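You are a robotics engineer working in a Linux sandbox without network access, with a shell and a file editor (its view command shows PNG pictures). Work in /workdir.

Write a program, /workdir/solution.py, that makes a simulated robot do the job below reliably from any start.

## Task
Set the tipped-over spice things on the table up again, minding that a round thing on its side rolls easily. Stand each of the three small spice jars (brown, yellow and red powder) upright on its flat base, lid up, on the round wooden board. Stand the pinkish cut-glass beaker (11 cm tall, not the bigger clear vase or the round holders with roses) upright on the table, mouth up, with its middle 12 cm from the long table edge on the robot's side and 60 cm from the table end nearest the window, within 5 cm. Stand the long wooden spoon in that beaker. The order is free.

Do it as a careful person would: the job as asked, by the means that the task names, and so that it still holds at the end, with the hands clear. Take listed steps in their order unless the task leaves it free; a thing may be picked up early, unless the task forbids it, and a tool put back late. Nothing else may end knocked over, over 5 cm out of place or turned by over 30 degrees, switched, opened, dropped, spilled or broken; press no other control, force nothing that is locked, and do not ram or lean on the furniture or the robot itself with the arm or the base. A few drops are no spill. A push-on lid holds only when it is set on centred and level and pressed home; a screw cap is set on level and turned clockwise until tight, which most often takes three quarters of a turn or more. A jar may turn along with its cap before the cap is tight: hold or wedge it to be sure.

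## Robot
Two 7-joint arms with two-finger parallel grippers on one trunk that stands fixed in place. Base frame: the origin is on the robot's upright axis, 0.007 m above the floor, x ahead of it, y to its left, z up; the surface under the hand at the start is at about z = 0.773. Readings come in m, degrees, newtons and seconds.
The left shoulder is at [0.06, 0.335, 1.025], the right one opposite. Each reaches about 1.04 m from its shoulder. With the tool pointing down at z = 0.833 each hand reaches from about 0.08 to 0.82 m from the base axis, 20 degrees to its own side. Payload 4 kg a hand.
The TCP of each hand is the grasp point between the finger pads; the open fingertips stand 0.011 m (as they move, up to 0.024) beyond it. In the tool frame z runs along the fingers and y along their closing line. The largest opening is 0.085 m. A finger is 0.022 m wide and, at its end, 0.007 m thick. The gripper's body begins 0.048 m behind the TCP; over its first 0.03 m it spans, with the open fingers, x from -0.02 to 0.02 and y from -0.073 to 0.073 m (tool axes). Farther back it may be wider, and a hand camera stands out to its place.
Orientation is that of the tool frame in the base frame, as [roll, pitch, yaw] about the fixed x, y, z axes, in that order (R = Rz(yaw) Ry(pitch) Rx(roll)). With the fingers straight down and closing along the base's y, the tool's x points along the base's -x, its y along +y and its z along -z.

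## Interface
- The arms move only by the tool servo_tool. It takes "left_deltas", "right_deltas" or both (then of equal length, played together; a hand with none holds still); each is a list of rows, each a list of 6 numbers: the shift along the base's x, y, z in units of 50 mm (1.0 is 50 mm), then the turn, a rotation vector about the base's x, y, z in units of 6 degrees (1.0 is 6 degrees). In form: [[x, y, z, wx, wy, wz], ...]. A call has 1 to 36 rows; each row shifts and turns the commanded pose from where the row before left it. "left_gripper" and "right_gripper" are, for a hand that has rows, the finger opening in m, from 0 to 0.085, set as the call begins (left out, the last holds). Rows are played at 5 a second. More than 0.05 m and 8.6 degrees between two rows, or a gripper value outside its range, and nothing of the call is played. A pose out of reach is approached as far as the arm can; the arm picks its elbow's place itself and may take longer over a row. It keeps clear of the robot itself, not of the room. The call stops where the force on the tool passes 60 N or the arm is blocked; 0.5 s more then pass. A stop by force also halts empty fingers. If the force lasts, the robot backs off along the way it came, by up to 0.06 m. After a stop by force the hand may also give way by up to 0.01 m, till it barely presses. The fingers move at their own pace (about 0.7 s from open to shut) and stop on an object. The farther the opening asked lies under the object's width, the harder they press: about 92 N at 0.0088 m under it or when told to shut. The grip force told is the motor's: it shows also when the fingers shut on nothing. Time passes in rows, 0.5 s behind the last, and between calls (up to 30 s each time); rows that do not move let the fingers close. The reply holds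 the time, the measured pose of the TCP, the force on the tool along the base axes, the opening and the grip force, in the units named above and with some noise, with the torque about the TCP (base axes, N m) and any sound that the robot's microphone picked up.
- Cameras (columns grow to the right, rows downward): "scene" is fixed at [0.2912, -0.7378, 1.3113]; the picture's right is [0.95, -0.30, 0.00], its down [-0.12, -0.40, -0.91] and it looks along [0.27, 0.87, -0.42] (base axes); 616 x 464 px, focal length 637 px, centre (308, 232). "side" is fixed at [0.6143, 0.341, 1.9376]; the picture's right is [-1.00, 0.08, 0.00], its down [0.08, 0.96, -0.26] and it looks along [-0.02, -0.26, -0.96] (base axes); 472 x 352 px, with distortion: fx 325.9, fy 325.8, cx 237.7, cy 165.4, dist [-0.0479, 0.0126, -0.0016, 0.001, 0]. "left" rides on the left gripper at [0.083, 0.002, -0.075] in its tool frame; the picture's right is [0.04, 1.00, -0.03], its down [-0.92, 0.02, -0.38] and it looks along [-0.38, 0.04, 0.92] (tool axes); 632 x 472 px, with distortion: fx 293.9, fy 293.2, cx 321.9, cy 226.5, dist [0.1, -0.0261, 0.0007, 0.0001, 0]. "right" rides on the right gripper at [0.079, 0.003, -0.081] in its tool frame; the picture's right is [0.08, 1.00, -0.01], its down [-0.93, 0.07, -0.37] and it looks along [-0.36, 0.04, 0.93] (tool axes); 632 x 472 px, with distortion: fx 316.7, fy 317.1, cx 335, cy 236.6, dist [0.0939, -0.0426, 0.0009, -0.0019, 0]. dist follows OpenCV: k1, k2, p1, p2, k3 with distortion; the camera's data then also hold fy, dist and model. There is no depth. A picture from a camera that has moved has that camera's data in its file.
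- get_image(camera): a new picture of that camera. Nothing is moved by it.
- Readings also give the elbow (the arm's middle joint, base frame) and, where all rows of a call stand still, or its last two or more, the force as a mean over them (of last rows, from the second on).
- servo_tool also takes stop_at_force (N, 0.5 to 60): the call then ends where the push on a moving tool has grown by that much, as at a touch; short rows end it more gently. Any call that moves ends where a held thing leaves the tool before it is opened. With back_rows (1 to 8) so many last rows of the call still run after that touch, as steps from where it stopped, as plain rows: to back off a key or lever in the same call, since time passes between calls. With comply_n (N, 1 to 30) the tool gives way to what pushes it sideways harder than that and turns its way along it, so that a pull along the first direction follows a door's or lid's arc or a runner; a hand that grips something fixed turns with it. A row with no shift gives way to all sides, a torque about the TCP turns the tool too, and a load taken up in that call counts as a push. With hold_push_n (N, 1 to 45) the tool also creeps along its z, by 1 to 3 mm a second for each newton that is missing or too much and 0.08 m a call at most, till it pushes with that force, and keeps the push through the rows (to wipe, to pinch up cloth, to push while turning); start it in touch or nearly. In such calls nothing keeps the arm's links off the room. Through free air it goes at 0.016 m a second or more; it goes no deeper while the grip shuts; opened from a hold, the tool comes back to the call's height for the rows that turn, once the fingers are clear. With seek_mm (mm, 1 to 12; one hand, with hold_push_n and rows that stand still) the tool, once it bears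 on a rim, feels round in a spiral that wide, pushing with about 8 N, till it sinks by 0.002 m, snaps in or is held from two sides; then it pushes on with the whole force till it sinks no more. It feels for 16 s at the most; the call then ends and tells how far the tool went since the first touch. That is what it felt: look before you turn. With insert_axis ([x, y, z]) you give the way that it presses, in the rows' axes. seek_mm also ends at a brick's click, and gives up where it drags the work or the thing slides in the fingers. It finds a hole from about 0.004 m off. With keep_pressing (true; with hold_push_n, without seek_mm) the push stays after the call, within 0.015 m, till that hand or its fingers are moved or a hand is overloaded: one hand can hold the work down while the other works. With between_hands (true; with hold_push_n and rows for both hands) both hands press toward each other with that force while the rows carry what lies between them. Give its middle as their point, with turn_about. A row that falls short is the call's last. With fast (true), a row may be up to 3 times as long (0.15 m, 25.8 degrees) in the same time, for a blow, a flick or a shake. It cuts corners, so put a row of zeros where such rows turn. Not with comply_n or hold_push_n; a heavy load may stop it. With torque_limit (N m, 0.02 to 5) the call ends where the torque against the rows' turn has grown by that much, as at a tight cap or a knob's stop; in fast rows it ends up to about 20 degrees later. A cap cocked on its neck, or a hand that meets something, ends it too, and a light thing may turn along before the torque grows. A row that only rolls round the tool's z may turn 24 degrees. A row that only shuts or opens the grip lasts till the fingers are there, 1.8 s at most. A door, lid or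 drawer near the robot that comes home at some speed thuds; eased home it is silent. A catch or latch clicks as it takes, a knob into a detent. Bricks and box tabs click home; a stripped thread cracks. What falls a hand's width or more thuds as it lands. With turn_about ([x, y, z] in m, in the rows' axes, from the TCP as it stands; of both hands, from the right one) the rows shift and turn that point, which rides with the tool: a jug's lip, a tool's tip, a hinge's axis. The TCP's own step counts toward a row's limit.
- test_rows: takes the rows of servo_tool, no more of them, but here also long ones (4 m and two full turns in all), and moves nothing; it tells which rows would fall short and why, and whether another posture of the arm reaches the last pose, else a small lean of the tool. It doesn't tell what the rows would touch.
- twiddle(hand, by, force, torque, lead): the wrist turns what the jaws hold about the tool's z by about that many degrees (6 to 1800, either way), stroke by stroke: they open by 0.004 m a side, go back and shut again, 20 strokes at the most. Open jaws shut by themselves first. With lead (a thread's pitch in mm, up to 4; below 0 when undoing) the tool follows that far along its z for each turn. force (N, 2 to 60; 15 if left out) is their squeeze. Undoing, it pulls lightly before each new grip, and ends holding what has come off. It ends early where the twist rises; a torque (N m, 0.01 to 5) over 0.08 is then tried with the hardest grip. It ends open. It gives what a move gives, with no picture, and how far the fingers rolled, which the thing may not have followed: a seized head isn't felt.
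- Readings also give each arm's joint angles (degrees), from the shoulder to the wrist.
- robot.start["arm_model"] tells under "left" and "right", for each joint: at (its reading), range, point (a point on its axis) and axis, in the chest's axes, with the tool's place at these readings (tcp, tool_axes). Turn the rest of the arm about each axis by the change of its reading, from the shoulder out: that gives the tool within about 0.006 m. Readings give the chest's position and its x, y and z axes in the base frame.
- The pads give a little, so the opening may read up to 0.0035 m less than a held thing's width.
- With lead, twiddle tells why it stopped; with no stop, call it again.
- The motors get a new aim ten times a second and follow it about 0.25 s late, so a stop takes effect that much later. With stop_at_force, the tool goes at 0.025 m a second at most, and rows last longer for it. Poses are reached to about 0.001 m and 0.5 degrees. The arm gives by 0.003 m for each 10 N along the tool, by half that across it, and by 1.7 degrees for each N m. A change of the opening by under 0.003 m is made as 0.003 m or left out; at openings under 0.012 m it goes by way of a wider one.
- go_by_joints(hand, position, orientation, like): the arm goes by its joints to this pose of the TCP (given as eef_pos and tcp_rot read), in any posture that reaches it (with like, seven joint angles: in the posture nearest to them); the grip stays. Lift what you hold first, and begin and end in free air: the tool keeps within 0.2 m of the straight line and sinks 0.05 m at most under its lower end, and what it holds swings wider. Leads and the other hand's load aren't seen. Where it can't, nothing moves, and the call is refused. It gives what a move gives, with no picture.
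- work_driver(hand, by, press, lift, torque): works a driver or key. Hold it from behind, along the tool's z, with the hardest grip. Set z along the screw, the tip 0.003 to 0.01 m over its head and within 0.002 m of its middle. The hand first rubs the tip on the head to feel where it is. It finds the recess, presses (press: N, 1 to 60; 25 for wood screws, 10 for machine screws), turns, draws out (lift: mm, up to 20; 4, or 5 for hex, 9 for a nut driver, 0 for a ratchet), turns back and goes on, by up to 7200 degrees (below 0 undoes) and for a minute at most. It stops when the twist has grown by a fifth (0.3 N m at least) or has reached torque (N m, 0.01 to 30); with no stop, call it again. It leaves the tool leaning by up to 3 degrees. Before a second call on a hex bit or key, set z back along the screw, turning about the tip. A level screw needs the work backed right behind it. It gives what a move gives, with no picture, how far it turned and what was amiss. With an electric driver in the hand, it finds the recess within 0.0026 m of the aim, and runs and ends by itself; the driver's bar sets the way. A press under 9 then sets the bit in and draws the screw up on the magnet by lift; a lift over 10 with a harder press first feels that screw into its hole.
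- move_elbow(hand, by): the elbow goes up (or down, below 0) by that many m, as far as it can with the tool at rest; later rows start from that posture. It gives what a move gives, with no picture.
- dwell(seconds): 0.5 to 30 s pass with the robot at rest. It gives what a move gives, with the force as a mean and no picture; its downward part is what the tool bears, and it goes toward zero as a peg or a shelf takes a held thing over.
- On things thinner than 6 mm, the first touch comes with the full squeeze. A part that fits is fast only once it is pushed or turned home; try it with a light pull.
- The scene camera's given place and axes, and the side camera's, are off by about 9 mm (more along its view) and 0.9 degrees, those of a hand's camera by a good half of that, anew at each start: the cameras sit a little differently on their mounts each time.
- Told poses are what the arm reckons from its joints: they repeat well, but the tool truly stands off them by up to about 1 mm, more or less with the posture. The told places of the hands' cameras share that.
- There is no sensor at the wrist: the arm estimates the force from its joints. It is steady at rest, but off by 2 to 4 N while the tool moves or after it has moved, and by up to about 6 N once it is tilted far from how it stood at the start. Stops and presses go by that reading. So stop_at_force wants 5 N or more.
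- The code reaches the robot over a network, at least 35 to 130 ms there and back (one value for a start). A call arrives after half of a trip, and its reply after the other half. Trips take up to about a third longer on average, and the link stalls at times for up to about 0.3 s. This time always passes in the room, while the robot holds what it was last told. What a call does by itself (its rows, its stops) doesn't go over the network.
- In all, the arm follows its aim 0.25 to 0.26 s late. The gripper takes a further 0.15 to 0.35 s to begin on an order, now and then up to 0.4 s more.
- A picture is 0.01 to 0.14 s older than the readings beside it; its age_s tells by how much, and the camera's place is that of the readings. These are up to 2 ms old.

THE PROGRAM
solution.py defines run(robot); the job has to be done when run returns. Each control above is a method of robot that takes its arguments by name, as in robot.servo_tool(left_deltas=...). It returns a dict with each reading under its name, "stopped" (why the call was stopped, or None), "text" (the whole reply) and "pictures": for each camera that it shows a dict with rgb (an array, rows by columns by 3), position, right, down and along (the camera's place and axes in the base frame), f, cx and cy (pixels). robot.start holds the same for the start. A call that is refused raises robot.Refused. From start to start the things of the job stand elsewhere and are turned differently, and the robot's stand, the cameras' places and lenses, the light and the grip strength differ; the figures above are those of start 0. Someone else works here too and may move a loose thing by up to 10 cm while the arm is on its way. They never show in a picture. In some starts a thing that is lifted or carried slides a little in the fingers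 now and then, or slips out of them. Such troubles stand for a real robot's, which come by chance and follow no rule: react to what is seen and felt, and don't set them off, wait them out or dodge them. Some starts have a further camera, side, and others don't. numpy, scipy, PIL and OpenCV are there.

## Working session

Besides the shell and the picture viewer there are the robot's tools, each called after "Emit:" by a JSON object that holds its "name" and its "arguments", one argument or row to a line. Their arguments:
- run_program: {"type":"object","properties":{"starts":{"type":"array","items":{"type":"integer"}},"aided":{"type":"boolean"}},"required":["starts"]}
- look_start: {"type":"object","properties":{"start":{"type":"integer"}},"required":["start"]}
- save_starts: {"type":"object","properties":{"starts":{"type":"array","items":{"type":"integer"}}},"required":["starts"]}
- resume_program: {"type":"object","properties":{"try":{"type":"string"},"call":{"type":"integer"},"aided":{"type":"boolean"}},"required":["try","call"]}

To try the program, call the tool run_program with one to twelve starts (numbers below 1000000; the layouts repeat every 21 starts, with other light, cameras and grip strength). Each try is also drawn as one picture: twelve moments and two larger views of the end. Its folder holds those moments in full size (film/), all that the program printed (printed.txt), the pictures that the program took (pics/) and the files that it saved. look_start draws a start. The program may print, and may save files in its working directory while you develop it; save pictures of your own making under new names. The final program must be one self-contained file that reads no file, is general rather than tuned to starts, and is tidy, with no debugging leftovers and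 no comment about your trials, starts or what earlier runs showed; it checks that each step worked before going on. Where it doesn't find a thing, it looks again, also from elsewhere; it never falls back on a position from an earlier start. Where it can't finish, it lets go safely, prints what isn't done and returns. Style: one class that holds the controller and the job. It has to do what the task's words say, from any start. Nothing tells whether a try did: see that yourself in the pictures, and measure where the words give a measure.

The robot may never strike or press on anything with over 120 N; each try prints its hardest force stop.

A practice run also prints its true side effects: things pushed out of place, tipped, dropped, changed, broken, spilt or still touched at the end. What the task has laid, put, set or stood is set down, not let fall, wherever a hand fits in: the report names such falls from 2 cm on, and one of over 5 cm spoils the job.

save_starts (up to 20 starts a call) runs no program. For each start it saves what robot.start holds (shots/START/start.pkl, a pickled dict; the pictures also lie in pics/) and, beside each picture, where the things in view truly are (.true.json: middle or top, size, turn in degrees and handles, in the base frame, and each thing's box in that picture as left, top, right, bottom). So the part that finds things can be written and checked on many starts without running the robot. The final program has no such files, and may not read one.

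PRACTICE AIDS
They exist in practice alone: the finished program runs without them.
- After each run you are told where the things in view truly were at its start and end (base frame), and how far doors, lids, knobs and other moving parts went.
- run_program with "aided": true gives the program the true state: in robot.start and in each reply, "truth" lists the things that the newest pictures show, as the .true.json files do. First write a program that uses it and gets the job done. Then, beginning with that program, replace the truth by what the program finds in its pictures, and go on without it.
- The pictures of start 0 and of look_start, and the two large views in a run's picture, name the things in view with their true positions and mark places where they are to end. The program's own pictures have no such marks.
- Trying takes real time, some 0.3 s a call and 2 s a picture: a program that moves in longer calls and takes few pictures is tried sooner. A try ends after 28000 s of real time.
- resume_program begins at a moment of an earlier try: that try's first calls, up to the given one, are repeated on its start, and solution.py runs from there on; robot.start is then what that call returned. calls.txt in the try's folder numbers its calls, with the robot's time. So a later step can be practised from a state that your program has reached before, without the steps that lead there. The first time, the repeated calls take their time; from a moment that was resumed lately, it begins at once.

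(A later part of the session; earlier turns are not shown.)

Emit:
{"name": "run_program", "arguments": {
  "starts": [100,101,102,103,104,105,106,107,108,109,110,111]
}}

```text
start 100: the program ran to its end; ended at 509 s after 339 calls; force stops 0; side effects: none; picture: runs/016_start100/film.png
truly, at the start (base frame, m): cumin jar middle [0.595, 0.056, 0.794], turned -75.0 degrees; round wooden board middle [0.854, 0.115, 0.786], turned -84.0 degrees; turmeric jar middle [0.65, -0.068, 0.794], turned -45.0 degrees; paprika jar middle [0.68, 0.186, 0.824], turned -177.0 degrees; cut glass beaker middle [0.693, -0.172, 0.827], turned -87.0 degrees; table front strip top [0.527, 0.063, 0.773], turned -84.0 degrees; wooden spoon middle [0.471, 0.179, 0.781], turned 71.0 degrees; lid middle [0.431, 0.456, 0.88], turned 63.0 degrees; lid middle [0.68, 0.186, 0.869], turned -177.0 degrees; masala tin middle [0.431, 0.456, 0.829], turned 63.0 degrees; lid middle [0.552, 0.045, 0.794], turned -75.0 degrees; lid middle [0.607, -0.329, 0.88], turned -167.0 degrees
truly, at the end (base frame, m): cumin jar middle [0.747, 0.099, 0.847], turned 44.0 degrees; round wooden board middle [0.854, 0.115, 0.786], turned -84.0 degrees; turmeric jar middle [0.782, 0.016, 0.847], turned 75.0 degrees; paprika jar middle [0.781, 0.186, 0.847], turned -148.0 degrees; cut glass beaker middle [0.535, -0.083, 0.827], turned -86.0 degrees; table front strip top [0.527, 0.063, 0.773], turned -84.0 degrees; wooden spoon middle [0.568, -0.105, 0.914], turned 147.0 degrees; lid middle [0.431, 0.456, 0.88], turned 63.0 degrees; lid middle [0.607, -0.329, 0.88], turned -167.0 degrees; masala tin middle [0.431, 0.456, 0.829], turned 63.0 degrees; masala tin middle [0.607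, -0.329, 0.829], turned -167.0 degrees; steel snack bowl middle [0.657, 0.531, 0.793], turned -119.0 degrees
truly, parts that move: kitchen scale tare button slides from 0 (shut) to 2 (open) mm: -0 at the start, -0 to -0 on the way, -0 at the end
All done.

start 101: the program ran to its end; ended at 503 s after 332 calls; force stops 0; side effects: none; picture: runs/016_start101/film.png
truly, at the start (base frame, m): cumin jar middle [0.599, -0.004, 0.797], turned -83.0 degrees; round wooden board middle [0.853, -0.003, 0.789], turned -92.0 degrees; turmeric jar middle [0.63, -0.152, 0.797], turned -58.0 degrees; paprika jar middle [0.619, 0.12, 0.797], turned -117.0 degrees; cut glass beaker middle [0.648, -0.26, 0.832], turned -103.0 degrees; table front strip top [0.522, -0.008, 0.776], turned -92.0 degrees; wooden spoon middle [0.488, 0.4, 0.784], turned -2.0 degrees; lid middle [0.579, 0.14, 0.797], turned -117.0 degrees; lid middle [0.592, -0.175, 0.797], turned -58.0 degrees; mug middle [0.544, -0.398, 0.824], turned -52.0 degrees; lid middle [0.555, -0.01, 0.797], turned -83.0 degrees
truly, at the end (base frame, m): cumin jar middle [0.754, 0.018, 0.85], turned 80.0 degrees; round wooden board middle [0.853, -0.003, 0.789], turned -92.0 degrees; turmeric jar middle [0.756, -0.079, 0.85], turned 47.0 degrees; paprika jar middle [0.766, 0.075, 0.85], turned 34.0 degrees; cut glass beaker middle [0.504, -0.149, 0.832], turned -87.0 degrees; table front strip top [0.522, -0.008, 0.776], turned -92.0 degrees; wooden spoon middle [0.488, -0.186, 0.92], turned 67.0 degrees; lid middle [0.519, 0.634, 0.883], turned -163.0 degrees; mug middle [0.544, -0.398, 0.824], turned -52.0 degrees; masala tin middle [0.519, 0.634, 0.832], turned -163.0 degrees
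truly, parts that move: kitchen scale tare button slides from 0 (shut) to 2 (open) mm: -0 at the start, -0 to -0 on the way, -0 at the end
All done.

start 102: the program ran to its end; ended at 718 s after 446 calls; force stops 0; side effects: none; picture: runs/016_start102/film.png
truly, at the start (base frame, m): cumin jar middle [0.575, 0.001, 0.798], turned -76.0 degrees; round wooden board middle [0.879, 0.015, 0.789], turned -89.0 degrees; turmeric jar middle [0.643, -0.179, 0.798], turned -50.0 degrees; paprika jar middle [0.712, 0.096, 0.828], turned 68.0 degrees; cut glass beaker middle [0.695, -0.249, 0.832], turned -103.0 degrees; table front strip top [0.549, -0.009, 0.777], turned -89.0 degrees; wooden spoon middle [0.594, 0.317, 0.784], turned -87.0 degrees; lid middle [0.712, 0.096, 0.873], turned 68.0 degrees; lid middle [0.532, -0.01, 0.797], turned -76.0 degrees; lid middle [0.608, -0.206, 0.797], turned -50.0 degrees
truly, at the end (base frame, m): cumin jar middle [0.769, 0.009, 0.851], turned 105.0 degrees; round wooden board middle [0.879, 0.015, 0.789], turned -89.0 degrees; turmeric jar middle [0.801, -0.088, 0.851], turned 60.0 degrees; paprika jar middle [0.808, 0.09, 0.851], turned 97.0 degrees; cut glass beaker middle [0.542, -0.159, 0.832], turned -87.0 degrees; table front strip top [0.549, -0.009, 0.777], turned -89.0 degrees; wooden spoon middle [0.56, -0.195, 0.92], turned 117.0 degrees; lid middle [0.528, 0.668, 0.884], turned -33.0 degrees; masala tin middle [0.528, 0.668, 0.833], turned -33.0 degrees
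truly, parts that move: kitchen scale tare button slides from 0 (shut) to 2 (open) mm: -0 at the start, -0 to -0 on the way, -0 at the end
Looking again, since the arm was stopped: stopped in row 4 (left hand): the held thing left the tool; the commanded pose is now the measured one.
All done.

start 103: the program ran to its end; ended at 867 s after 501 calls; force stops 0; side effects: none; picture: runs/016_start103/film.png
truly, at the start (base frame, m): cumin jar middle [0.546, -0.044, 0.791], turned -76.0 degrees; round wooden board middle [0.831, -0.027, 0.783], turned -90.0 degrees; turmeric jar middle [0.641, -0.218, 0.792], turned 126.0 degrees; paprika jar middle [0.664, 0.059, 0.822], turned 100.0 degrees; cut glass beaker middle [0.645, -0.285, 0.825], turned -97.0 degrees; table front strip top [0.5, -0.044, 0.77], turned -90.0 degrees; wooden spoon middle [0.503, 0.296, 0.778], turned -56.0 degrees; lid middle [0.664, 0.059, 0.866], turned 100.0 degrees; lid middle [0.502, -0.054, 0.791], turned -76.0 degrees
truly, at the end (base frame, m): cumin jar middle [0.727, -0.026, 0.844], turned 75.0 degrees; round wooden board middle [0.831, -0.027, 0.783], turned -90.0 degrees; turmeric jar middle [0.753, -0.118, 0.844], turned -19.0 degrees; paprika jar middle [0.766, 0.05, 0.844], turned 130.0 degrees; cut glass beaker middle [0.487, -0.191, 0.825], turned -54.0 degrees; table front strip top [0.5, -0.044, 0.77], turned -90.0 degrees; wooden spoon middle [0.511, -0.224, 0.912], turned 127.0 degrees; lid middle [0.439, 0.612, 0.877], turned -105.0 degrees; masala tin middle [0.439, 0.612, 0.827], turned -105.0 degrees; steel snack bowl middle [0.677, 0.4, 0.792], turned -79.0 degrees
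truly, parts that move: kitchen scale tare button slides from 0 (shut) to 2 (open) mm: -0 at the start, -0 to -0 on the way, -0 at the end
Looking again, since the beaker is no longer where it was.
Looking again, since the beaker is no longer where it was.
Looking again, since the beaker is no longer where it was.
Looking again, since the beaker is no longer where it was.
All done.

start 104: the program ran to its end; ended at 611 s after 381 calls; force stops 0; side effects: none; picture: runs/016_start104/film.png
truly, at the start (base frame, m): cumin jar middle [0.621, 0.042, 0.808], turned -77.0 degrees; round wooden board middle [0.906, 0.083, 0.8], turned -86.0 degrees; turmeric jar middle [0.706, -0.091, 0.808], turned -48.0 degrees; paprika jar middle [0.732, 0.147, 0.839], turned 102.0 degrees; cut glass beaker middle [0.737, -0.189, 0.843], turned -76.0 degrees; table front strip top [0.578, 0.042, 0.787], turned -86.0 degrees; wooden spoon middle [0.629, 0.316, 0.795], turned -95.0 degrees; lid middle [0.577, 0.032, 0.808], turned -77.0 degrees
truly, at the end (base frame, m): cumin jar middle [0.804, 0.075, 0.861], turned 62.0 degrees; round wooden board middle [0.906, 0.083, 0.8], turned -86.0 degrees; turmeric jar middle [0.825, 0.004, 0.861], turned 90.0 degrees; paprika jar middle [0.839, 0.154, 0.861], turned 102.0 degrees; cut glass beaker middle [0.58, -0.106, 0.843], turned -76.0 degrees; table front strip top [0.578, 0.042, 0.787], turned -86.0 degrees; wooden spoon middle [0.616, -0.124, 0.931], turned 153.0 degrees; lid middle [0.485, 0.469, 0.894], turned 127.0 degrees; masala tin middle [0.485, 0.469, 0.844], turned 127.0 degrees; lid middle [0.531, 0.63, 0.894], turned 36.0 degrees; masala tin middle [0.531, 0.63, 0.844], turned 36.0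 degrees
truly, parts that move: kitchen scale tare button slides from 0 (shut) to 2 (open) mm: -0 at the start, -0 to -0 on the way, -0 at the end
Looking again, since the arm was stopped: stopped in row 5 (left hand): the held thing left the tool; the commanded pose is now the measured one.
All done.

start 105: the program ran to its end; ended at 618 s after 368 calls; force stops 0; side effects: none; picture: runs/016_start105/film.png
truly, at the start (base frame, m): cumin jar middle [0.677, 0.045, 0.847], turned -87.0 degrees; round wooden board middle [0.836, 0.054, 0.786], turned -88.0 degrees; turmeric jar middle [0.615, -0.109, 0.795], turned -50.0 degrees; paprika jar middle [0.596, 0.173, 0.795], turned -108.0 degrees; cut glass beaker middle [0.652, -0.226, 0.827], turned -84.0 degrees; table front strip top [0.506, 0.027, 0.773], turned -88.0 degrees; wooden spoon middle [0.458, 0.433, 0.781], turned 166.0 degrees; lid middle [0.554, 0.186, 0.795], turned -108.0 degrees; lid middle [0.677, 0.045, 0.891], turned -87.0 degrees; lid middle [0.581, -0.138, 0.795], turned -50.0 degrees
truly, at the end (base frame, m): cumin jar middle [0.728, 0.064, 0.847], turned -13.0 degrees; round wooden board middle [0.836, 0.054, 0.786], turned -88.0 degrees; turmeric jar middle [0.746, -0.026, 0.847], turned 97.0 degrees; paprika jar middle [0.736, 0.122, 0.847], turned 60.0 degrees; cut glass beaker middle [0.501, -0.119, 0.827], turned -63.0 degrees; table front strip top [0.506, 0.027, 0.773], turned -88.0 degrees; wooden spoon middle [0.533, -0.143, 0.913], turned 140.0 degrees; lid middle [0.433, 0.626, 0.88], turned 51.0 degrees; tumbler middle [0.524, -0.414, 0.82], turned -51.0 degrees; masala tin middle [0.433, 0.626, 0.829], turned 51.0 degrees; steel snack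 bowl middle [0.671, 0.491, 0.795], turned -126.0 degrees
truly, parts that move: kitchen scale tare button slides from 0 (shut) to 2 (open) mm: -0 at the start, -0 to -0 on the way, -0 at the end
Looking again, since the beaker is slipping out.
All done.

start 106: the program ran to its end; ended at 951 s after 478 calls; force stops 0; side effects: none; picture: runs/016_start106/film.png
truly, at the start (base frame, m): cumin jar middle [0.565, 0.051, 0.802], turned -71.0 degrees; round wooden board middle [0.877, 0.102, 0.793], turned -85.0 degrees; turmeric jar middle [0.668, -0.093, 0.802], turned -44.0 degrees; paprika jar middle [0.706, 0.177, 0.832], turned 96.0 degrees; cut glass beaker middle [0.715, -0.192, 0.835], turned -82.0 degrees; table front strip top [0.549, 0.059, 0.781], turned -85.0 degrees; wooden spoon middle [0.494, 0.451, 0.788], turned 10.0 degrees; lid middle [0.523, 0.277, 0.888], turned 65.0 degrees; masala tin middle [0.523, 0.277, 0.837], turned 65.0 degrees; lid middle [0.523, 0.037, 0.802], turned -71.0 degrees; lid middle [0.706, 0.177, 0.877], turned 96.0 degrees
truly, at the end (base frame, m): cumin jar middle [0.775, 0.095, 0.855], turned 39.0 degrees; round wooden board middle [0.877, 0.102, 0.793], turned -85.0 degrees; turmeric jar middle [0.807, 0.004, 0.855], turned 60.0 degrees; paprika jar middle [0.807, 0.175, 0.855], turned 121.0 degrees; cut glass beaker middle [0.553, -0.091, 0.835], turned -52.0 degrees; table front strip top [0.549, 0.059, 0.781], turned -85.0 degrees; wooden spoon middle [0.484, 0.444, 0.788], turned 11.0 degrees; lid middle [0.523, 0.277, 0.888], turned 65.0 degrees; masala tin middle [0.523, 0.277, 0.837], turned 65.0 degrees; steel snack bowl middle [0.691, 0.539, 0.801], turned -128.0 degrees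; saucer of chana dal middle [0.729, 0.392, 0.792], turned -116.0 degrees
truly, parts that move: kitchen scale tare button slides from 0 (shut) to 2 (open) mm: -0 at the start, -0 to -0 on the way, -0 at the end
Looking again, since the arm was stopped: stopped in row 4 (left hand): the held thing left the tool; the commanded pose is now the measured one.
Looking again, since the spoon is no longer where it was.
Looking again, since the arm was stopped: stopped in row 5 (left hand): the held thing left the tool; the commanded pose is now the measured one.
Looking again, since the spoon is no longer where it was.
Looking again, since the spoon is no longer where it was.
Looking again, since the spoon is no longer where it was.
Looking again, since the spoon is no longer where it was.
Not done: standing the spoon in the beaker.

start 107: the program ran to its end; ended at 628 s after 378 calls; force stops 0; side effects: none; picture: runs/016_start107/film.png
truly, at the start (base frame, m): cumin jar middle [0.618, -0.091, 0.8], turned 96.0 degrees; round wooden board middle [0.875, -0.021, 0.791], turned -93.0 degrees; turmeric jar middle [0.626, -0.176, 0.799], turned -60.0 degrees; paprika jar middle [0.715, 0.074, 0.83], turned 64.0 degrees; cut glass beaker middle [0.671, -0.288, 0.833], turned -86.0 degrees; table front strip top [0.544, -0.017, 0.778], turned -93.0 degrees; wooden spoon middle [0.559, 0.408, 0.786], turned 109.0 degrees; lid middle [0.502, -0.486, 0.885], turned -23.0 degrees; lid middle [0.587, -0.198, 0.799], turned -60.0 degrees; lid middle [0.573, -0.096, 0.8], turned 96.0 degrees; masala tin middle [0.502, -0.486, 0.835], turned -23.0 degrees
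truly, at the end (base frame, m): cumin jar middle [0.775, -0.016, 0.852], turned -122.0 degrees; round wooden board middle [0.875, -0.021, 0.791], turned -93.0 degrees; turmeric jar middle [0.795, -0.109, 0.852], turned 75.0 degrees; paprika jar middle [0.816, 0.058, 0.852], turned 64.0 degrees; cut glass beaker middle [0.525, -0.162, 0.833], turned -71.0 degrees; table front strip top [0.544, -0.017, 0.778], turned -93.0 degrees; wooden spoon middle [0.556, -0.187, 0.921], turned 139.0 degrees; lid middle [0.502, -0.486, 0.885], turned -23.0 degrees; masala tin middle [0.502, -0.486, 0.835], turned -23.0 degrees
truly, parts that move: kitchen scale tare button slides from 0 (shut) to 2 (open) mm: -0 at the start, -0 to -0 on the way, -0 at the end
Looking again, since the arm was stopped: stopped in row 5 (left hand): the held thing left the tool; the commanded pose is now the measured one.
All done.

start 108: the program ran to its end; ended at 643 s after 378 calls; force stops 0; side effects: none; picture: runs/016_start108/film.png
truly, at the start (base frame, m): cumin jar middle [0.569, -0.086, 0.801], turned -84.0 degrees; round wooden board middle [0.832, -0.062, 0.793], turned -93.0 degrees; turmeric jar middle [0.587, -0.203, 0.801], turned -55.0 degrees; paprika jar middle [0.672, 0.033, 0.831], turned 67.0 degrees; cut glass beaker middle [0.627, -0.312, 0.835], turned -108.0 degrees; table front strip top [0.501, -0.058, 0.78], turned -93.0 degrees; wooden spoon middle [0.518, 0.141, 0.788], turned -133.0 degrees; lid middle [0.517, -0.445, 0.887], turned 177.0 degrees; lid middle [0.551, -0.228, 0.801], turned -55.0 degrees; masala tin middle [0.517, -0.445, 0.836], turned 177.0 degrees; lid middle [0.524, -0.091, 0.801], turned -84.0 degrees;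 lid middle [0.526, 0.367, 0.887], turned -134.0 degrees; lid middle [0.672, 0.033, 0.876], turned 67.0 degrees
truly, at the end (base frame, m): cumin jar middle [0.726, -0.055, 0.854], turned 8.0 degrees; round wooden board middle [0.832, -0.062, 0.793], turned -93.0 degrees; turmeric jar middle [0.743, -0.148, 0.854], turned 125.0 degrees; paprika jar middle [0.77, 0.02, 0.854], turned 96.0 degrees; cut glass beaker middle [0.484, -0.205, 0.835], turned -67.0 degrees; table front strip top [0.501, -0.058, 0.78], turned -93.0 degrees; wooden spoon middle [0.513, -0.232, 0.922], turned 133.0 degrees; lid middle [0.517, -0.445, 0.887], turned 177.0 degrees; lid middle [0.526, 0.367, 0.887], turned -134.0 degrees; masala tin middle [0.517, -0.445, 0.836], turned 177.0 degrees; masala tin middle [0.526, 0.367, 0.836], turned -134.0 degrees; steel snack bowl middle [0.674, 0.362, 0.801], turned -67.0 degrees
truly, parts that move: kitchen scale tare button slides from 0 (shut) to 2 (open) mm: -0 at the start, -0 to -0 on the way, -0 at the end
Looking again, since the beaker is slipping out.
Looking again, since what is left was not found or is out of reach.
All done.

start 109: the program ran to its end; ended at 579 s after 378 calls; force stops 0; side effects: none; picture: runs/016_start109/film.png
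truly, at the start (base frame, m): cumin jar middle [0.595, -0.035, 0.791], turned -79.0 degrees; round wooden board middle [0.849, -0.016, 0.783], turned -89.0 degrees; turmeric jar middle [0.657, -0.209, 0.792], turned 128.0 degrees; paprika jar middle [0.683, 0.07, 0.822], turned 166.0 degrees; cut glass beaker middle [0.666, -0.273, 0.825], turned -97.0 degrees; table front strip top [0.519, -0.036, 0.771], turned -89.0 degrees; wooden spoon middle [0.481, 0.2, 0.778], turned 107.0 degrees; lid middle [0.53, -0.474, 0.878], turned 30.0 degrees; lid middle [0.551, -0.043, 0.791], turned -79.0 degrees; lid middle [0.683, 0.07, 0.866], turned 166.0 degrees
truly, at the end (base frame, m): cumin jar middle [0.739, -0.017, 0.844], turned 77.0 degrees; round wooden board middle [0.849, -0.016, 0.783], turned -89.0 degrees; turmeric jar middle [0.759, -0.095, 0.844], turned -45.0 degrees; paprika jar middle [0.784, 0.061, 0.844], turned -165.0 degrees; cut glass beaker middle [0.508, -0.181, 0.825], turned -82.0 degrees; table front strip top [0.519, -0.036, 0.771], turned -89.0 degrees; wooden spoon middle [0.534, -0.21, 0.913], turned 131.0 degrees; lid middle [0.519, 0.471, 0.878], turned -131.0 degrees; lid middle [0.53, -0.474, 0.878], turned 30.0 degrees; masala tin middle [0.519, 0.471, 0.827], turned -131.0 degrees; masala tin middle [0.53, -0.474, 0.827], turned 30.0 degrees; kitchen scale tare button middle [0.658, 0.518, 0.79], slid to -0.0 (shut 0.0, open 0.002); steel snack bowl middle [0.683, 0.407, 0.791], turned -136.0 degrees
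truly, parts that move: kitchen scale tare button slides from 0 (shut) to 2 (open) mm: -0 at the start, -0 to -0 on the way, -0 at the end
All done.

start 110: the program ran to its end; ended at 583 s after 376 calls; force stops 0; side effects: none; picture: runs/016_start110/film.png
truly, at the start (base frame, m): cumin jar middle [0.624, 0.034, 0.795], turned 104.0 degrees; round wooden board middle [0.897, 0.089, 0.786], turned -87.0 degrees; turmeric jar middle [0.687, -0.083, 0.795], turned -50.0 degrees; paprika jar middle [0.631, 0.199, 0.795], turned -114.0 degrees; cut glass beaker middle [0.716, -0.191, 0.829], turned -81.0 degrees; table front strip top [0.568, 0.056, 0.774], turned -87.0 degrees; wooden spoon middle [0.534, 0.246, 0.781], turned 130.0 degrees; lid middle [0.546, -0.31, 0.881], turned -95.0 degrees; masala tin middle [0.546, -0.31, 0.83], turned -95.0 degrees
truly, at the end (base frame, m): cumin jar middle [0.788, 0.1, 0.847], turned -22.0 degrees; round wooden board middle [0.897, 0.089, 0.786], turned -87.0 degrees; turmeric jar middle [0.813, 0.011, 0.847], turned 75.0 degrees; paprika jar middle [0.844, 0.171, 0.847], turned 76.0 degrees; cut glass beaker middle [0.565, -0.089, 0.829], turned -41.0 degrees; table front strip top [0.568, 0.056, 0.774], turned -87.0 degrees; wooden spoon middle [0.602, -0.105, 0.918], turned 152.0 degrees; lid middle [0.546, -0.31, 0.881], turned -95.0 degrees; masala tin middle [0.546, -0.31, 0.83], turned -95.0 degrees
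truly, parts that move: kitchen scale tare button slides from 0 (shut) to 2 (open) mm: -0 at the start, -0 to -0 on the way, -0 at the end
Looking again, since the beaker is no longer where it was.
All done.

start 111: the program ran to its end; ended at 571 s after 368 calls; force stops 0; side effects: none; picture: runs/016_start111/film.png
truly, at the start (base frame, m): cumin jar middle [0.632, -0.012, 0.794], turned -82.0 degrees; round wooden board middle [0.891, -0.005, 0.785], turned -90.0 degrees; turmeric jar middle [0.687, -0.178, 0.794], turned 125.0 degrees; paprika jar middle [0.639, 0.128, 0.793], turned -118.0 degrees; cut glass beaker middle [0.701, -0.278, 0.827], turned -89.0 degrees; table front strip top [0.56, -0.019, 0.772], turned -90.0 degrees; wooden spoon middle [0.494, 0.236, 0.78], turned 74.0 degrees; lid middle [0.501, -0.391, 0.88], turned 176.0 degrees; lid middle [0.599, 0.148, 0.793], turned -118.0 degrees; masala tin middle [0.501, -0.391, 0.829], turned 176.0 degrees; lid middle [0.588, -0.019, 0.794], turned -82.0 degrees; lid middle [0.65, -0.203, 0.794], turned 125.0 degrees
truly, at the end (base frame, m): cumin jar middle [0.784, -0.001, 0.846], turned 93.0 degrees; round wooden board middle [0.891, -0.005, 0.785], turned -90.0 degrees; turmeric jar middle [0.799, -0.085, 0.846], turned 30.0 degrees; paprika jar middle [0.828, 0.072, 0.846], turned 90.0 degrees; cut glass beaker middle [0.547, -0.166, 0.827], turned -79.0 degrees; table front strip top [0.56, -0.019, 0.772], turned -90.0 degrees; wooden spoon middle [0.576, -0.191, 0.913], turned 139.0 degrees; lid middle [0.501, -0.391, 0.88], turned 176.0 degrees; masala tin middle [0.501, -0.391, 0.829], turned 176.0 degrees; mug middle [0.626, 0.522, 0.82], turned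 110.0 degrees
truly, parts that move: kitchen scale tare button slides from 0 (shut) to 2 (open) mm: -0 at the start, -0 to -0 on the way, -0 at the end
Looking again, since the arm was stopped: stopped in row 2 (right hand): the force on the tool changed by as much as was asked; the commanded pose now lies on the row's line, as far along as the tool got.
All done.
```

View /workdir/runs/016_start106/film.png

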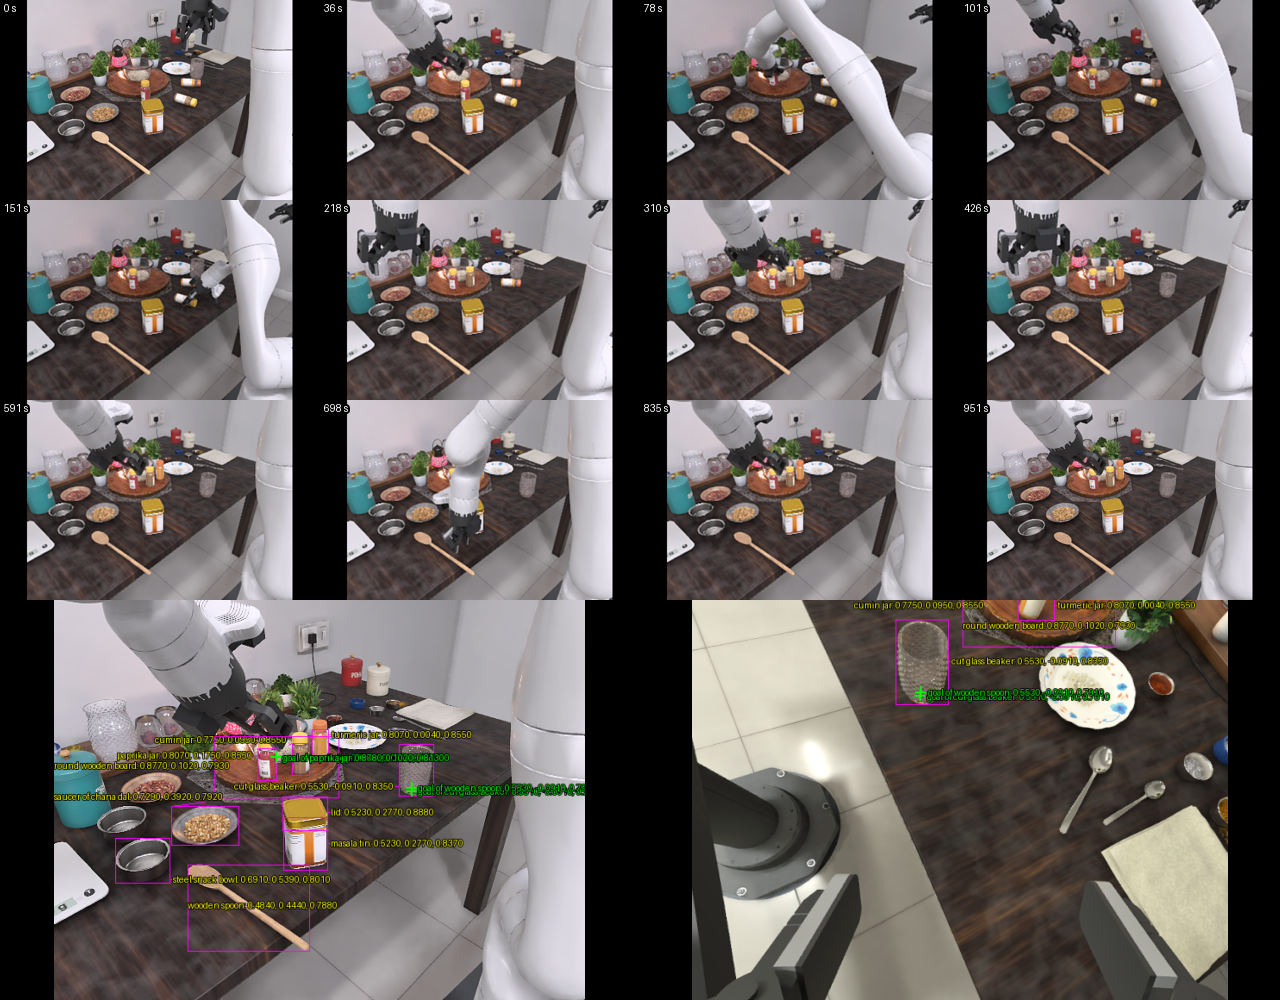

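```bash
cd /workdir && ls runs/016_start106/pics | wc -l; ls runs/016_start106/pics | grep png | tr '\n' ' ' | cut -c1-3500; echo; cat dev/load.py; cat runs/016_start106/pics/$(ls runs/016_start106/pics | grep json | tail -1)
```

```text
360
000_left.png 000_right.png 000_scene.png 000_side.png 001_left.png 002_right.png 010_left.png 011_right.png 013_left.png 014_right.png 017_left.png 018_right.png 020_left.png 021_right.png 024_left.png 025_right.png 038_left.png 040_left.png 052_left.png 053_right.png 055_left.png 056_right.png 059_left.png 060_right.png 073_left.png 074_right.png 077_left.png 078_right.png 080_left.png 081_right.png 084_left.png 085_right.png 087_left.png 088_right.png 101_left.png 103_left.png 116_left.png 117_right.png 119_left.png 120_right.png 122_left.png 123_right.png 126_left.png 127_right.png 129_left.png 130_right.png 142_left.png 143_right.png 145_left.png 146_right.png 149_left.png 150_right.png 152_left.png 153_right.png 155_left.png 156_right.png 167_right.png 170_right.png 187_left.png 188_right.png 190_left.png 191_right.png 194_left.png 195_right.png 197_left.png 198_right.png 200_left.png 201_right.png 203_left.png 204_right.png 206_left.png 207_right.png 209_left.png 210_right.png 212_left.png 213_right.png 225_left.png 226_right.png 228_left.png 229_right.png 231_left.png 232_right.png 234_left.png 235_right.png 237_left.png 238_right.png 249_right.png 251_right.png 266_left.png 267_right.png 279_left.png 280_right.png 282_left.png 283_right.png 285_left.png 286_right.png 288_left.png 289_right.png 291_left.png 292_right.png 302_left.png 305_left.png 319_left.png 320_right.png 322_left.png 323_right.png 325_left.png 326_right.png 328_left.png 329_right.png 331_left.png 332_right.png 342_left.png 344_left.png 354_left.png 355_right.png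 357_left.png 358_right.png 360_left.png 361_right.png 363_left.png 364_right.png 367_left.png 368_right.png 379_left.png 381_left.png 396_left.png 397_right.png 399_left.png 400_right.png 402_left.png 403_right.png 405_left.png 406_right.png 408_left.png 409_right.png 420_left.png 426_left.png 427_right.png 429_left.png 430_right.png 432_left.png 433_right.png 435_left.png 436_right.png 438_left.png 439_right.png 449_left.png 456_left.png 457_right.png 459_left.png 460_right.png 462_left.png 463_right.png 465_left.png 466_right.png 468_left.png 469_right.png 479_left.png 485_left.png 486_right.png 488_left.png 489_right.png 491_left.png 492_right.png 494_left.png 495_right.png 497_left.png 498_right.png 508_left.png 514_left.png 515_right.png 518_left.png 519_right.png 521_left.png 522_right.png 524_left.png 525_right.png 527_left.png 528_right.png 

import sys,time; sys.path.insert(0,'/workdir/dev')
from common import *
PARTS=[p for p in sorted(glob.glob('/workdir/dev/p[0-9]_*.py'))]
exec(''.join(open(p).read() for p in PARTS))
def survey(st,run='005'):
    L=pickle.load(open(f'/workdir/runs/{run}_start{st}/log.pkl','rb')); T={}
    for l in L:
        for t in l['truth']: T[t['name']+str(t.get('centre'))]=t
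    j=SpiceTable(Record(Refused=KeyError)); j.reading={h+'_gripper_width':0.085 for h in SIDE}; V=[]
    for l in L: j.pose[l['hand']]=l['pose']; V.append(j.make_view(l['hand'],l['pic']))
    j.calibrate(V); j.find_corner(j.top_view(V,0))
    return j,V,list(T.values())
np.set_printoptions(precision=3,suppress=True,linewidth=200)
class Run:
    def __init__(s,name):
        s.L=pickle.load(open(f'/workdir/runs/{name}/log.pkl','rb')); s.j=j=SpiceTable(Record(Refused=KeyError)); s.events=s.L['events']
        s.files=sorted([f for f in glob.glob(f'/workdir/runs/{name}/pics/*.png') if '/000_' not in f],key=lambda f:int(os.path.basename(f).split('_')[0]))
        for k in ('seat','white','table_z','corner','table_axes'): setattr(j,k,s.L[k])
    def view(s,n):
        l=s.L['shots'][n]; p=dict(l['pic']); p['rgb']=cv2.imdecode(p['rgb'],1) if 'rgb' in p else cv2.imread(s.files[n])[...,::-1]
        s.j.pose[l['hand']]=l['pose']; s.j.reading={**(s.j.reading or {}),l['hand']+'_gripper_width':l['width']}
        v=s.j.make_view(l['hand'],p); v.truth=l['truth']; return v
    def views(s,ns): return [s.view(n) for n in ns]
def draw(j,v,things,sc=1):
    im=cv2.resize(v.rgb,None,fx=sc,fy=sc,interpolation=cv2.INTER_CUBIC)
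    for t,c in things:
        s,n,sh=j.outline(t.kind,v,t.at[None],t.axes[None],np.array([t.size]))
        for p in (s[0]@v.lens[:2].T/s[0][:,2:])[sh[0]]:
            if abs(p).max()<3000: cv2.circle(im,tuple(int(x) for x in np.rint((p+0.5)*sc-0.5)),1,c,-1)
    return im
{"position": [0.5387, -0.5414, 1.249], "right": [0.1226, -0.9919, 0.0328], "down": [-0.991, -0.1206, 0.0586], "along": [-0.0541, -0.0397, -0.9978], "f": 340.4, "cx": 321.8, "cy": 226.4, "fy": 341.5, "dist": [0.1, -0.0281, -0.0017, -0.0011, 0], "model": "radial", "age_s": 0.128}
```

```bash
cd /workdir && python - <<'E'
import cv2,numpy as np
d='runs/016_start106/pics/'
ims=[cv2.putText(cv2.resize(cv2.imread(d+f'{n}_left.png'),None,fx=.7,fy=.7,interpolation=cv2.INTER_AREA),str(n),(5,20),0,.7,(0,255,0),2) for n in (302,305,342,344,379,381,420,449,479)]
cv2.imwrite('/tmp/a.png',np.vstack([np.hstack(ims[i:i+3]) for i in (0,3,6)]))
E
sed -n 270,300p runs/016_start106/calls.txt | tr '\n' ';'; ls runs/016_start103/pics | grep png | tr '\n' ' ' | cut -c1000-2600
```

```text
270 460.7 s servo_tool;271 463.4 s servo_tool;272 466.1 s servo_tool;273 472.6 s go_by_joints;274 474.4 s servo_tool;275 475.6 s go_by_joints;276 476.9 s servo_tool;277 477.0 s get_image;278 477.3 s get_image;279 479.3 s servo_tool;280 479.5 s get_image;281 479.7 s get_image;282 483.0 s servo_tool;283 483.1 s get_image;284 483.3 s get_image;285 485.5 s servo_tool;286 485.7 s get_image;287 485.8 s get_image;288 489.0 s servo_tool;289 489.1 s get_image;290 489.4 s get_image;291 491.0 s servo_tool;292 495.6 s go_by_joints;293 497.2 s servo_tool;294 501.7 s go_by_joints;295 517.4 s test_rows;296 517.5 s test_rows;297 519.2 s servo_tool;298 524.8 s servo_tool;299 525.0 s get_image;300 527.8 s servo_tool;g 239_left.png 240_right.png 242_left.png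 243_right.png 245_left.png 246_right.png 248_left.png 249_right.png 251_left.png 252_right.png 263_left.png 264_right.png 267_left.png 268_right.png 270_left.png 271_right.png 273_left.png 274_right.png 276_left.png 277_right.png 287_right.png 294_left.png 295_right.png 297_left.png 298_right.png 300_left.png 301_right.png 303_left.png 304_right.png 306_left.png 307_right.png 317_right.png 324_left.png 325_right.png 327_left.png 328_right.png 330_left.png 331_right.png 333_left.png 334_right.png 336_left.png 337_right.png 348_right.png 354_left.png 355_right.png 357_left.png 358_right.png 360_left.png 361_right.png 363_left.png 364_right.png 366_left.png 367_right.png 378_right.png 384_left.png 385_right.png 387_left.png 388_right.png 390_left.png 391_right.png 393_left.png 394_right.png 396_left.png 397_right.png 408_right.png 410_right.png 426_left.png 427_right.png 438_left.png 439_right.png 441_left.png 442_right.png 444_left.png 445_right.png 447_left.png 448_right.png 450_left.png 451_right.png 461_left.png 463_left.png 490_left.png 491_right.png 493_left.png 494_right.png 496_left.png 497_right.png 499_left.png 500_right.png 502_left.png 503_right.png 505_left.png 506_right.png 508_left.png 509_right.png 511_left.png 512_right.png 514_left.png 515_right.png 517_left.png 518_right.png 520_left.png 521_right.png 523_left.png 524_right.png 536_left.png 537_right.png 539_left.png 540_right.png 542_left.png 543_right.png 545_left.png 546_right.png 548_left.png 549_right.png 
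```

View /tmp/a.png

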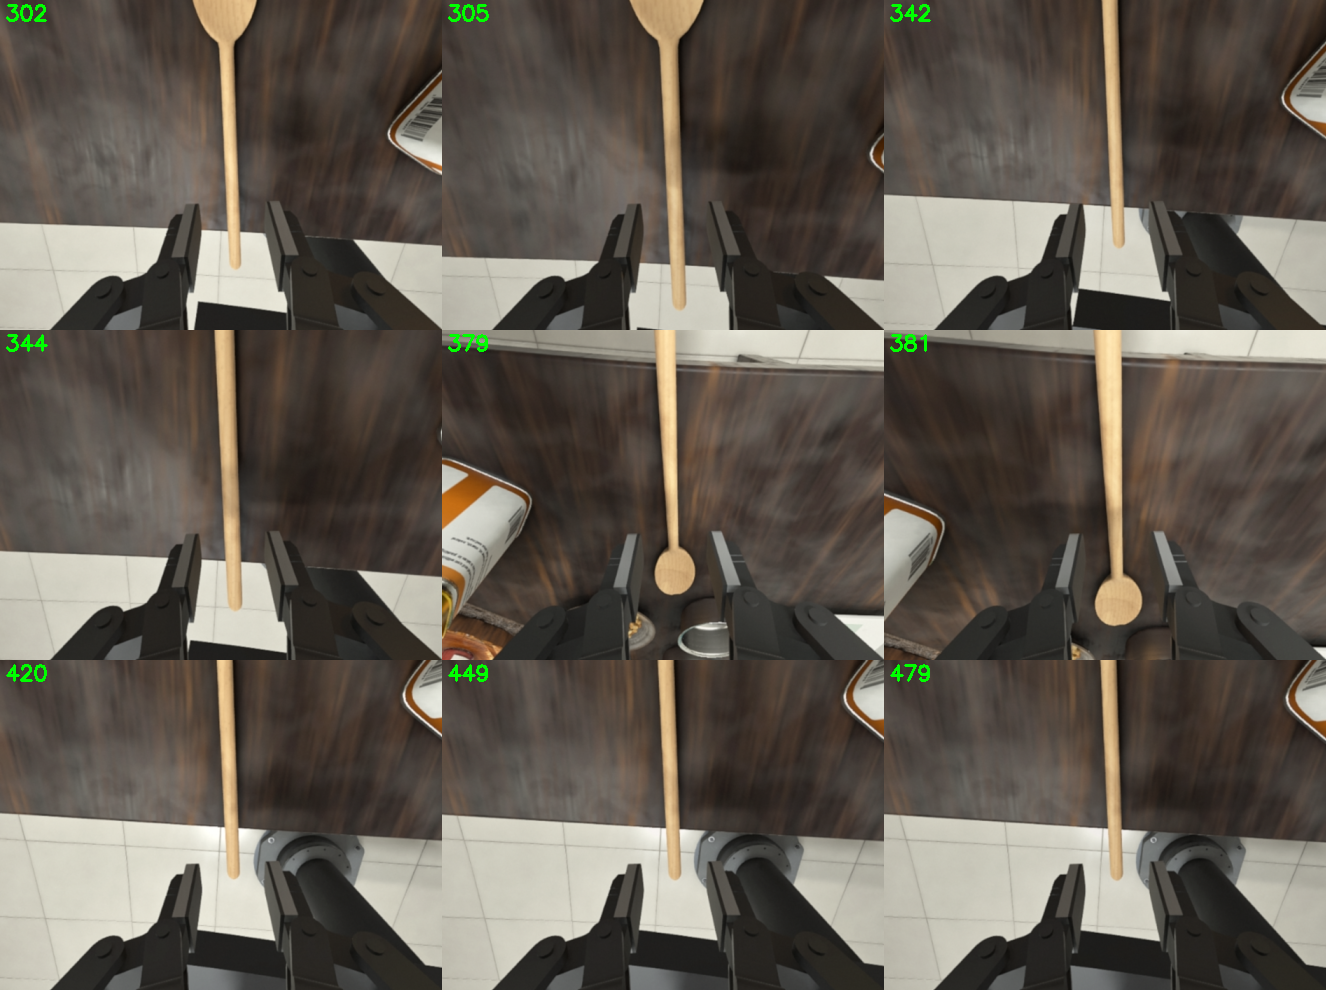

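```bash
cd /workdir && sed -n 300,312p runs/016_start106/calls.txt | tr '\n' ';'; echo; for r in 008_start10 008_start16 009_start20 009_start23 009_start33; do echo == $r; grep -B60 "held thing left" runs/$r/dbg.txt | tac | sed '/^PLAN/q' | tac | grep -v REFIT | cut -c1-135; done; python - <<'E'
import cv2,numpy as np
d='runs/016_start103/pics/'
ims=[cv2.putText(cv2.resize(cv2.imread(d+f'{n}_right.png'),None,fx=.7,fy=.7,interpolation=cv2.INTER_AREA),str(n),(5,20),0,.7,(0,255,0),2) for n in (287,317,348,378,408,410)]
cv2.imwrite('/tmp/a.png',np.vstack([np.hstack(ims[i:i+3]) for i in (0,3)]))
E
```

```text
300 527.8 s servo_tool;301 527.9 s get_image;302 529.6 s dwell;303 531.2 s servo_tool;304 533.9 s servo_tool;305 536.4 s servo_tool;306 542.9 s go_by_joints;307 544.7 s servo_tool;308 545.9 s go_by_joints;309 547.9 s servo_tool;310 548.0 s get_image;311 548.2 s get_image;312 550.5 s servo_tool;
== 008_start10
PLAN spoon left 1.1 0.036 [ 0.539  0.156  0.802 -0.965 -7.942 83.075] [  0.514  -0.195   0.959  44.352 -52.857 -50.   ]
  # 279 servo 518.3 r n4 [ 0.45 -0.42  1.12] F[-0. -2.  1.] w0.0851 g0.0 q[-41  18  -1  84 -36  95 117] e1.42  
  # 280 servo 525.5 l n30 [0.541 0.168 0.886] F[-1.  0. -0.] w0.0361 g0.0 q[ 20  35  10  89 -16  56 -85] e1.37  
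  # 282 servo 528.1 l n4 [0.542 0.162 0.846] F[-1.  0.  0.] w0.0361 g0.1 q[ 20  38   9  91 -18  51 -84] e1.35  
  # 284 servo 531.0 l n4 [0.541 0.158 0.802] F[ 0.  0. -0.] w0.0361 g0.0 q[ 20  42   8  93 -19  44 -83] e1.33  
  # 285 servo 533.1 l n5 [0.541 0.158 0.802] F[ 0.  1. -0.] w0.012 g70.0 q[ 20  42   8  93 -19  44 -83] e1.33  
  # 287 servo 534.7 l n4 [0.541 0.157 0.817] F[-1.  1. -0.] w0.012 g70.7 q[ 20  41   9  92 -19  46 -83] e1.34  
  # 288 servo 536.2 l n5 [0.528 0.143 0.825] F[-0.  0. -1.] w0.012 g70.2 q[ 21  39   8  94 -18  46 -86] e1.35  
  # 289 servo 537.4 l n4 [0.515 0.129 0.825] F[-0.  1. -0.] w0.0 g57.0 q[ 24  38   8  96 -18  45 -88] e1.35 stopped in row 4 (left hand
== 008_start16
PLAN jar left 2.0 0.066 [ 0.569  0.045  0.799 42.957 13.405 17.33 ] [   0.739    0.098    0.862   43.467   11.647 -165.   ]
  # 84 servo 124.9 r n6 [ 0.45  -0.421  1.12 ] F[-1. -0.  2.] w0.0853 g0.1 q[-50  18   0  98 -53  93 124] e1.42  
  # 85 servo 132.2 l n25 [0.511 0.026 0.858] F[ 2. -0.  0.] w0.0664 g0.1 q[  48   41  -13  106   78   53 -136] e1.34  
  # 87 servo 134.9 l n4 [0.538 0.036 0.831] F[2. 0. 2.] w0.0664 g0.0 q[  44   45  -12  106   84   50 -139] e1.32  
  # 89 servo 137.8 l n4 [0.568 0.044 0.799] F[0. 1. 0.] w0.0664 g0.1 q[  42   50  -10  103   87   47 -140] e1.30  
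  # 90 servo 140.0 l n5 [0.569 0.044 0.799] F[1. 1. 0.] w0.042 g21.4 q[  42   50  -10  103   87   47 -140] e1.30  
  # 92 servo 142.1 l n4 [0.568 0.043 0.816] F[2. 0. 3.] w0.0416 g15.8 q[  42   48  -10  103   85   47 -138] e1.31  
  # 93 servo 144.0 l n7 [0.578 0.051 0.826] F[ 2.  0. -1.] w0.0416 g15.3 q[  40   46  -11  103   85   47 -117] e1.31  
  # 94 servo 146.0 l n10 [0.604 0.065 0.844] F[2. 1. 1.] w0.0353 g0.1 q[ 36  45 -12 101  85  46 -60] e1.32 stopped in row 8 (left hand)
== 009_start20
PLAN spoon left 0.5 0.036 [ 0.631  0.337  0.813 -0.671 -7.972 85.191] [  0.598  -0.117   0.972  59.756 -34.5   -30.   ]
  # 279 servo 520.5 r n5 [ 0.45 -0.42  1.12] F[ 5.  1. -1.] w0.0851 g0.1 q[-46  17   2  95 -48  93 121] e1.43  
  # 280 servo 528.1 l n30 [0.632 0.348 0.896] F[ 2. -1.  3.] w0.0365 g0.1 q[  5  44  23  70 -24  71 -64] e1.32  
  # 282 servo 530.8 l n4 [0.631 0.342 0.857] F[ 1. -2.  2.] w0.0365 g0.0 q[  5  47  22  73 -26  66 -63] e1.31  
  # 284 servo 533.8 l n4 [0.631 0.335 0.812] F[ 3. -0.  2.] w0.0365 g0.1 q[  5  50  20  76 -27  60 -61] e1.29  
  # 285 servo 536.0 l n5 [0.631 0.335 0.812] F[ 3. -0.  2.] w0.0115 g59.3 q[  5  50  20  76 -27  60 -61] e1.29  
  # 287 servo 537.5 l n4 [0.631 0.335 0.829] F[ 2. -0.  2.] w0.0115 g59.9 q[  6  48  21  75 -27  62 -62] e1.30  
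  # 288 servo 539.1 l n5 [0.628 0.322 0.837] F[ 3. -1.  1.] w0.0115 g60.1 q[  7  47  21  76 -27  62 -63] e1.31  
  # 289 servo 540.7 l n5 [0.622 0.302 0.837] F[ 3. -1.  2.] w0.0115 g60.0 q[  9  46  21  78 -27  61 -65] e1.31  
  # 290 servo 542.5 l n6 [0.614 0.275 0.836] F[ 2. -1.  1.] w0.0115 g59.1 q[ 12  46  21  80 -27  59 -67] e1.32  
  # 291 servo 544.1 l n5 [0.608 0.254 0.836] F[ 2. -2.  2.] w0.0115 g59.9 q[ 14  45  21  81 -27  58 -69] e1.32  
  # 292 servo 545.6 l n5 [0.605 0.233 0.837] F[ 2. -1.  2.] w0.0 g44.1 q[ 17  45  20  81 -27  58 -71] e1.32 stopped in row 5 (left hand
== 009_start23
PLAN jar right 5.0 0.066 [   0.632   -0.176    0.805   29.628   18.634 -147.833] [ 0.788 -0.114  0.867 47.631 27.5   30.   ]
  # 142 servo 245.1 l n6 [0.45 0.42 1.12] F[-1.  0.  1.] w0.0851 g0.1 q[-49  17   3 101 -55  92 125] e1.43  
  # 143 servo 253.5 r n36 [ 0.591 -0.201  0.875] F[1. 0. 1.] w0.0664 g0.1 q[ -7  31 -16 116 -73   7 -81] e1.39  
  # 145 servo 256.3 r n4 [ 0.611 -0.188  0.842] F[-0.  0.  1.] w0.0664 g0.0 q[-15  40 -31 113 -74  -4 -76] e1.35  
  # 147 servo 259.3 r n4 [ 0.633 -0.174  0.806] F[ 1. -1.  1.] w0.0664 g0.2 q[-16  49 -36 109 -65 -10 -81] e1.30  
  # 148 servo 261.5 r n5 [ 0.633 -0.174  0.806] F[ 1. -1.  1.] w0.0419 g26.6 q[-16  49 -36 109 -65 -10 -81] e1.30  
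  # 150 servo 263.1 r n4 [ 0.633 -0.174  0.82 ] F[ 1.  0. -2.] w0.0419 g26.4 q[-12  45 -31 109 -71  -5 -78] e1.32  
  # 151 servo 264.7 r n5 [ 0.634 -0.158  0.828] F[ 2.  0. -0.] w0.0419 g26.2 q[ -9  43 -29 108 -71  -5 -76] e1.33  
  # 152 servo 265.9 r n3 [ 0.634 -0.151  0.83 ] F[-0. -0. -1.] w0.0419 g27.1 q[-10  44 -31 109 -66  -7 -74] e1.33  
  # 153 servo 267.4 r n5 [ 0.634 -0.137  0.834] F[-0. -1.  0.] w0.0356 g0.7 q[-11  45 -35 109 -56 -10 -69] e1.32 stopped in row 5 (righ
== 009_start33
PLAN spoon left 0.9 0.036 [   0.558    0.159    0.809    1.955    7.758 -104.141] [  0.568  -0.237   0.964  44.352 -52.857 -50.   ]
  # 248 servo 376.9 r n4 [ 0.45  -0.419  1.12 ] F[-0. -0.  2.] w0.0853 g0.2 q[-40  10   2  94 -40  85 107] e1.44  
  # 249 servo 381.4 l n17 [0.555 0.148 0.893] F[ 1. -2.  1.] w0.036 g0.0 q[ 18  39 -11  80  16  63  69] e1.35  
  # 251 servo 384.0 l n4 [0.556 0.154 0.854] F[ 2. -1.  3.] w0.036 g0.0 q[ 17  41 -11  84  17  57  68] e1.34  
  # 253 servo 386.9 l n4 [0.557 0.159 0.809] F[1. 0. 2.] w0.036 g0.0 q[ 17  45 -10  86  19  52  67] e1.32  
  # 254 servo 389.2 l n5 [0.557 0.159 0.809] F[1. 0. 2.] w0.0115 g88.5 q[ 17  45 -10  86  19  52  67] e1.32  
  # 256 servo 390.7 l n4 [0.557 0.159 0.825] F[0. 1. 0.] w0.0115 g88.7 q[ 17  44 -10  85  18  54  67] e1.33  
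  # 257 servo 392.4 l n7 [0.558 0.138 0.832] F[1. 0. 2.] w0.0 g58.4 q[ 19  44 -10  83  18  56  66] e1.32 stopped in row 7 (left hand): 
```

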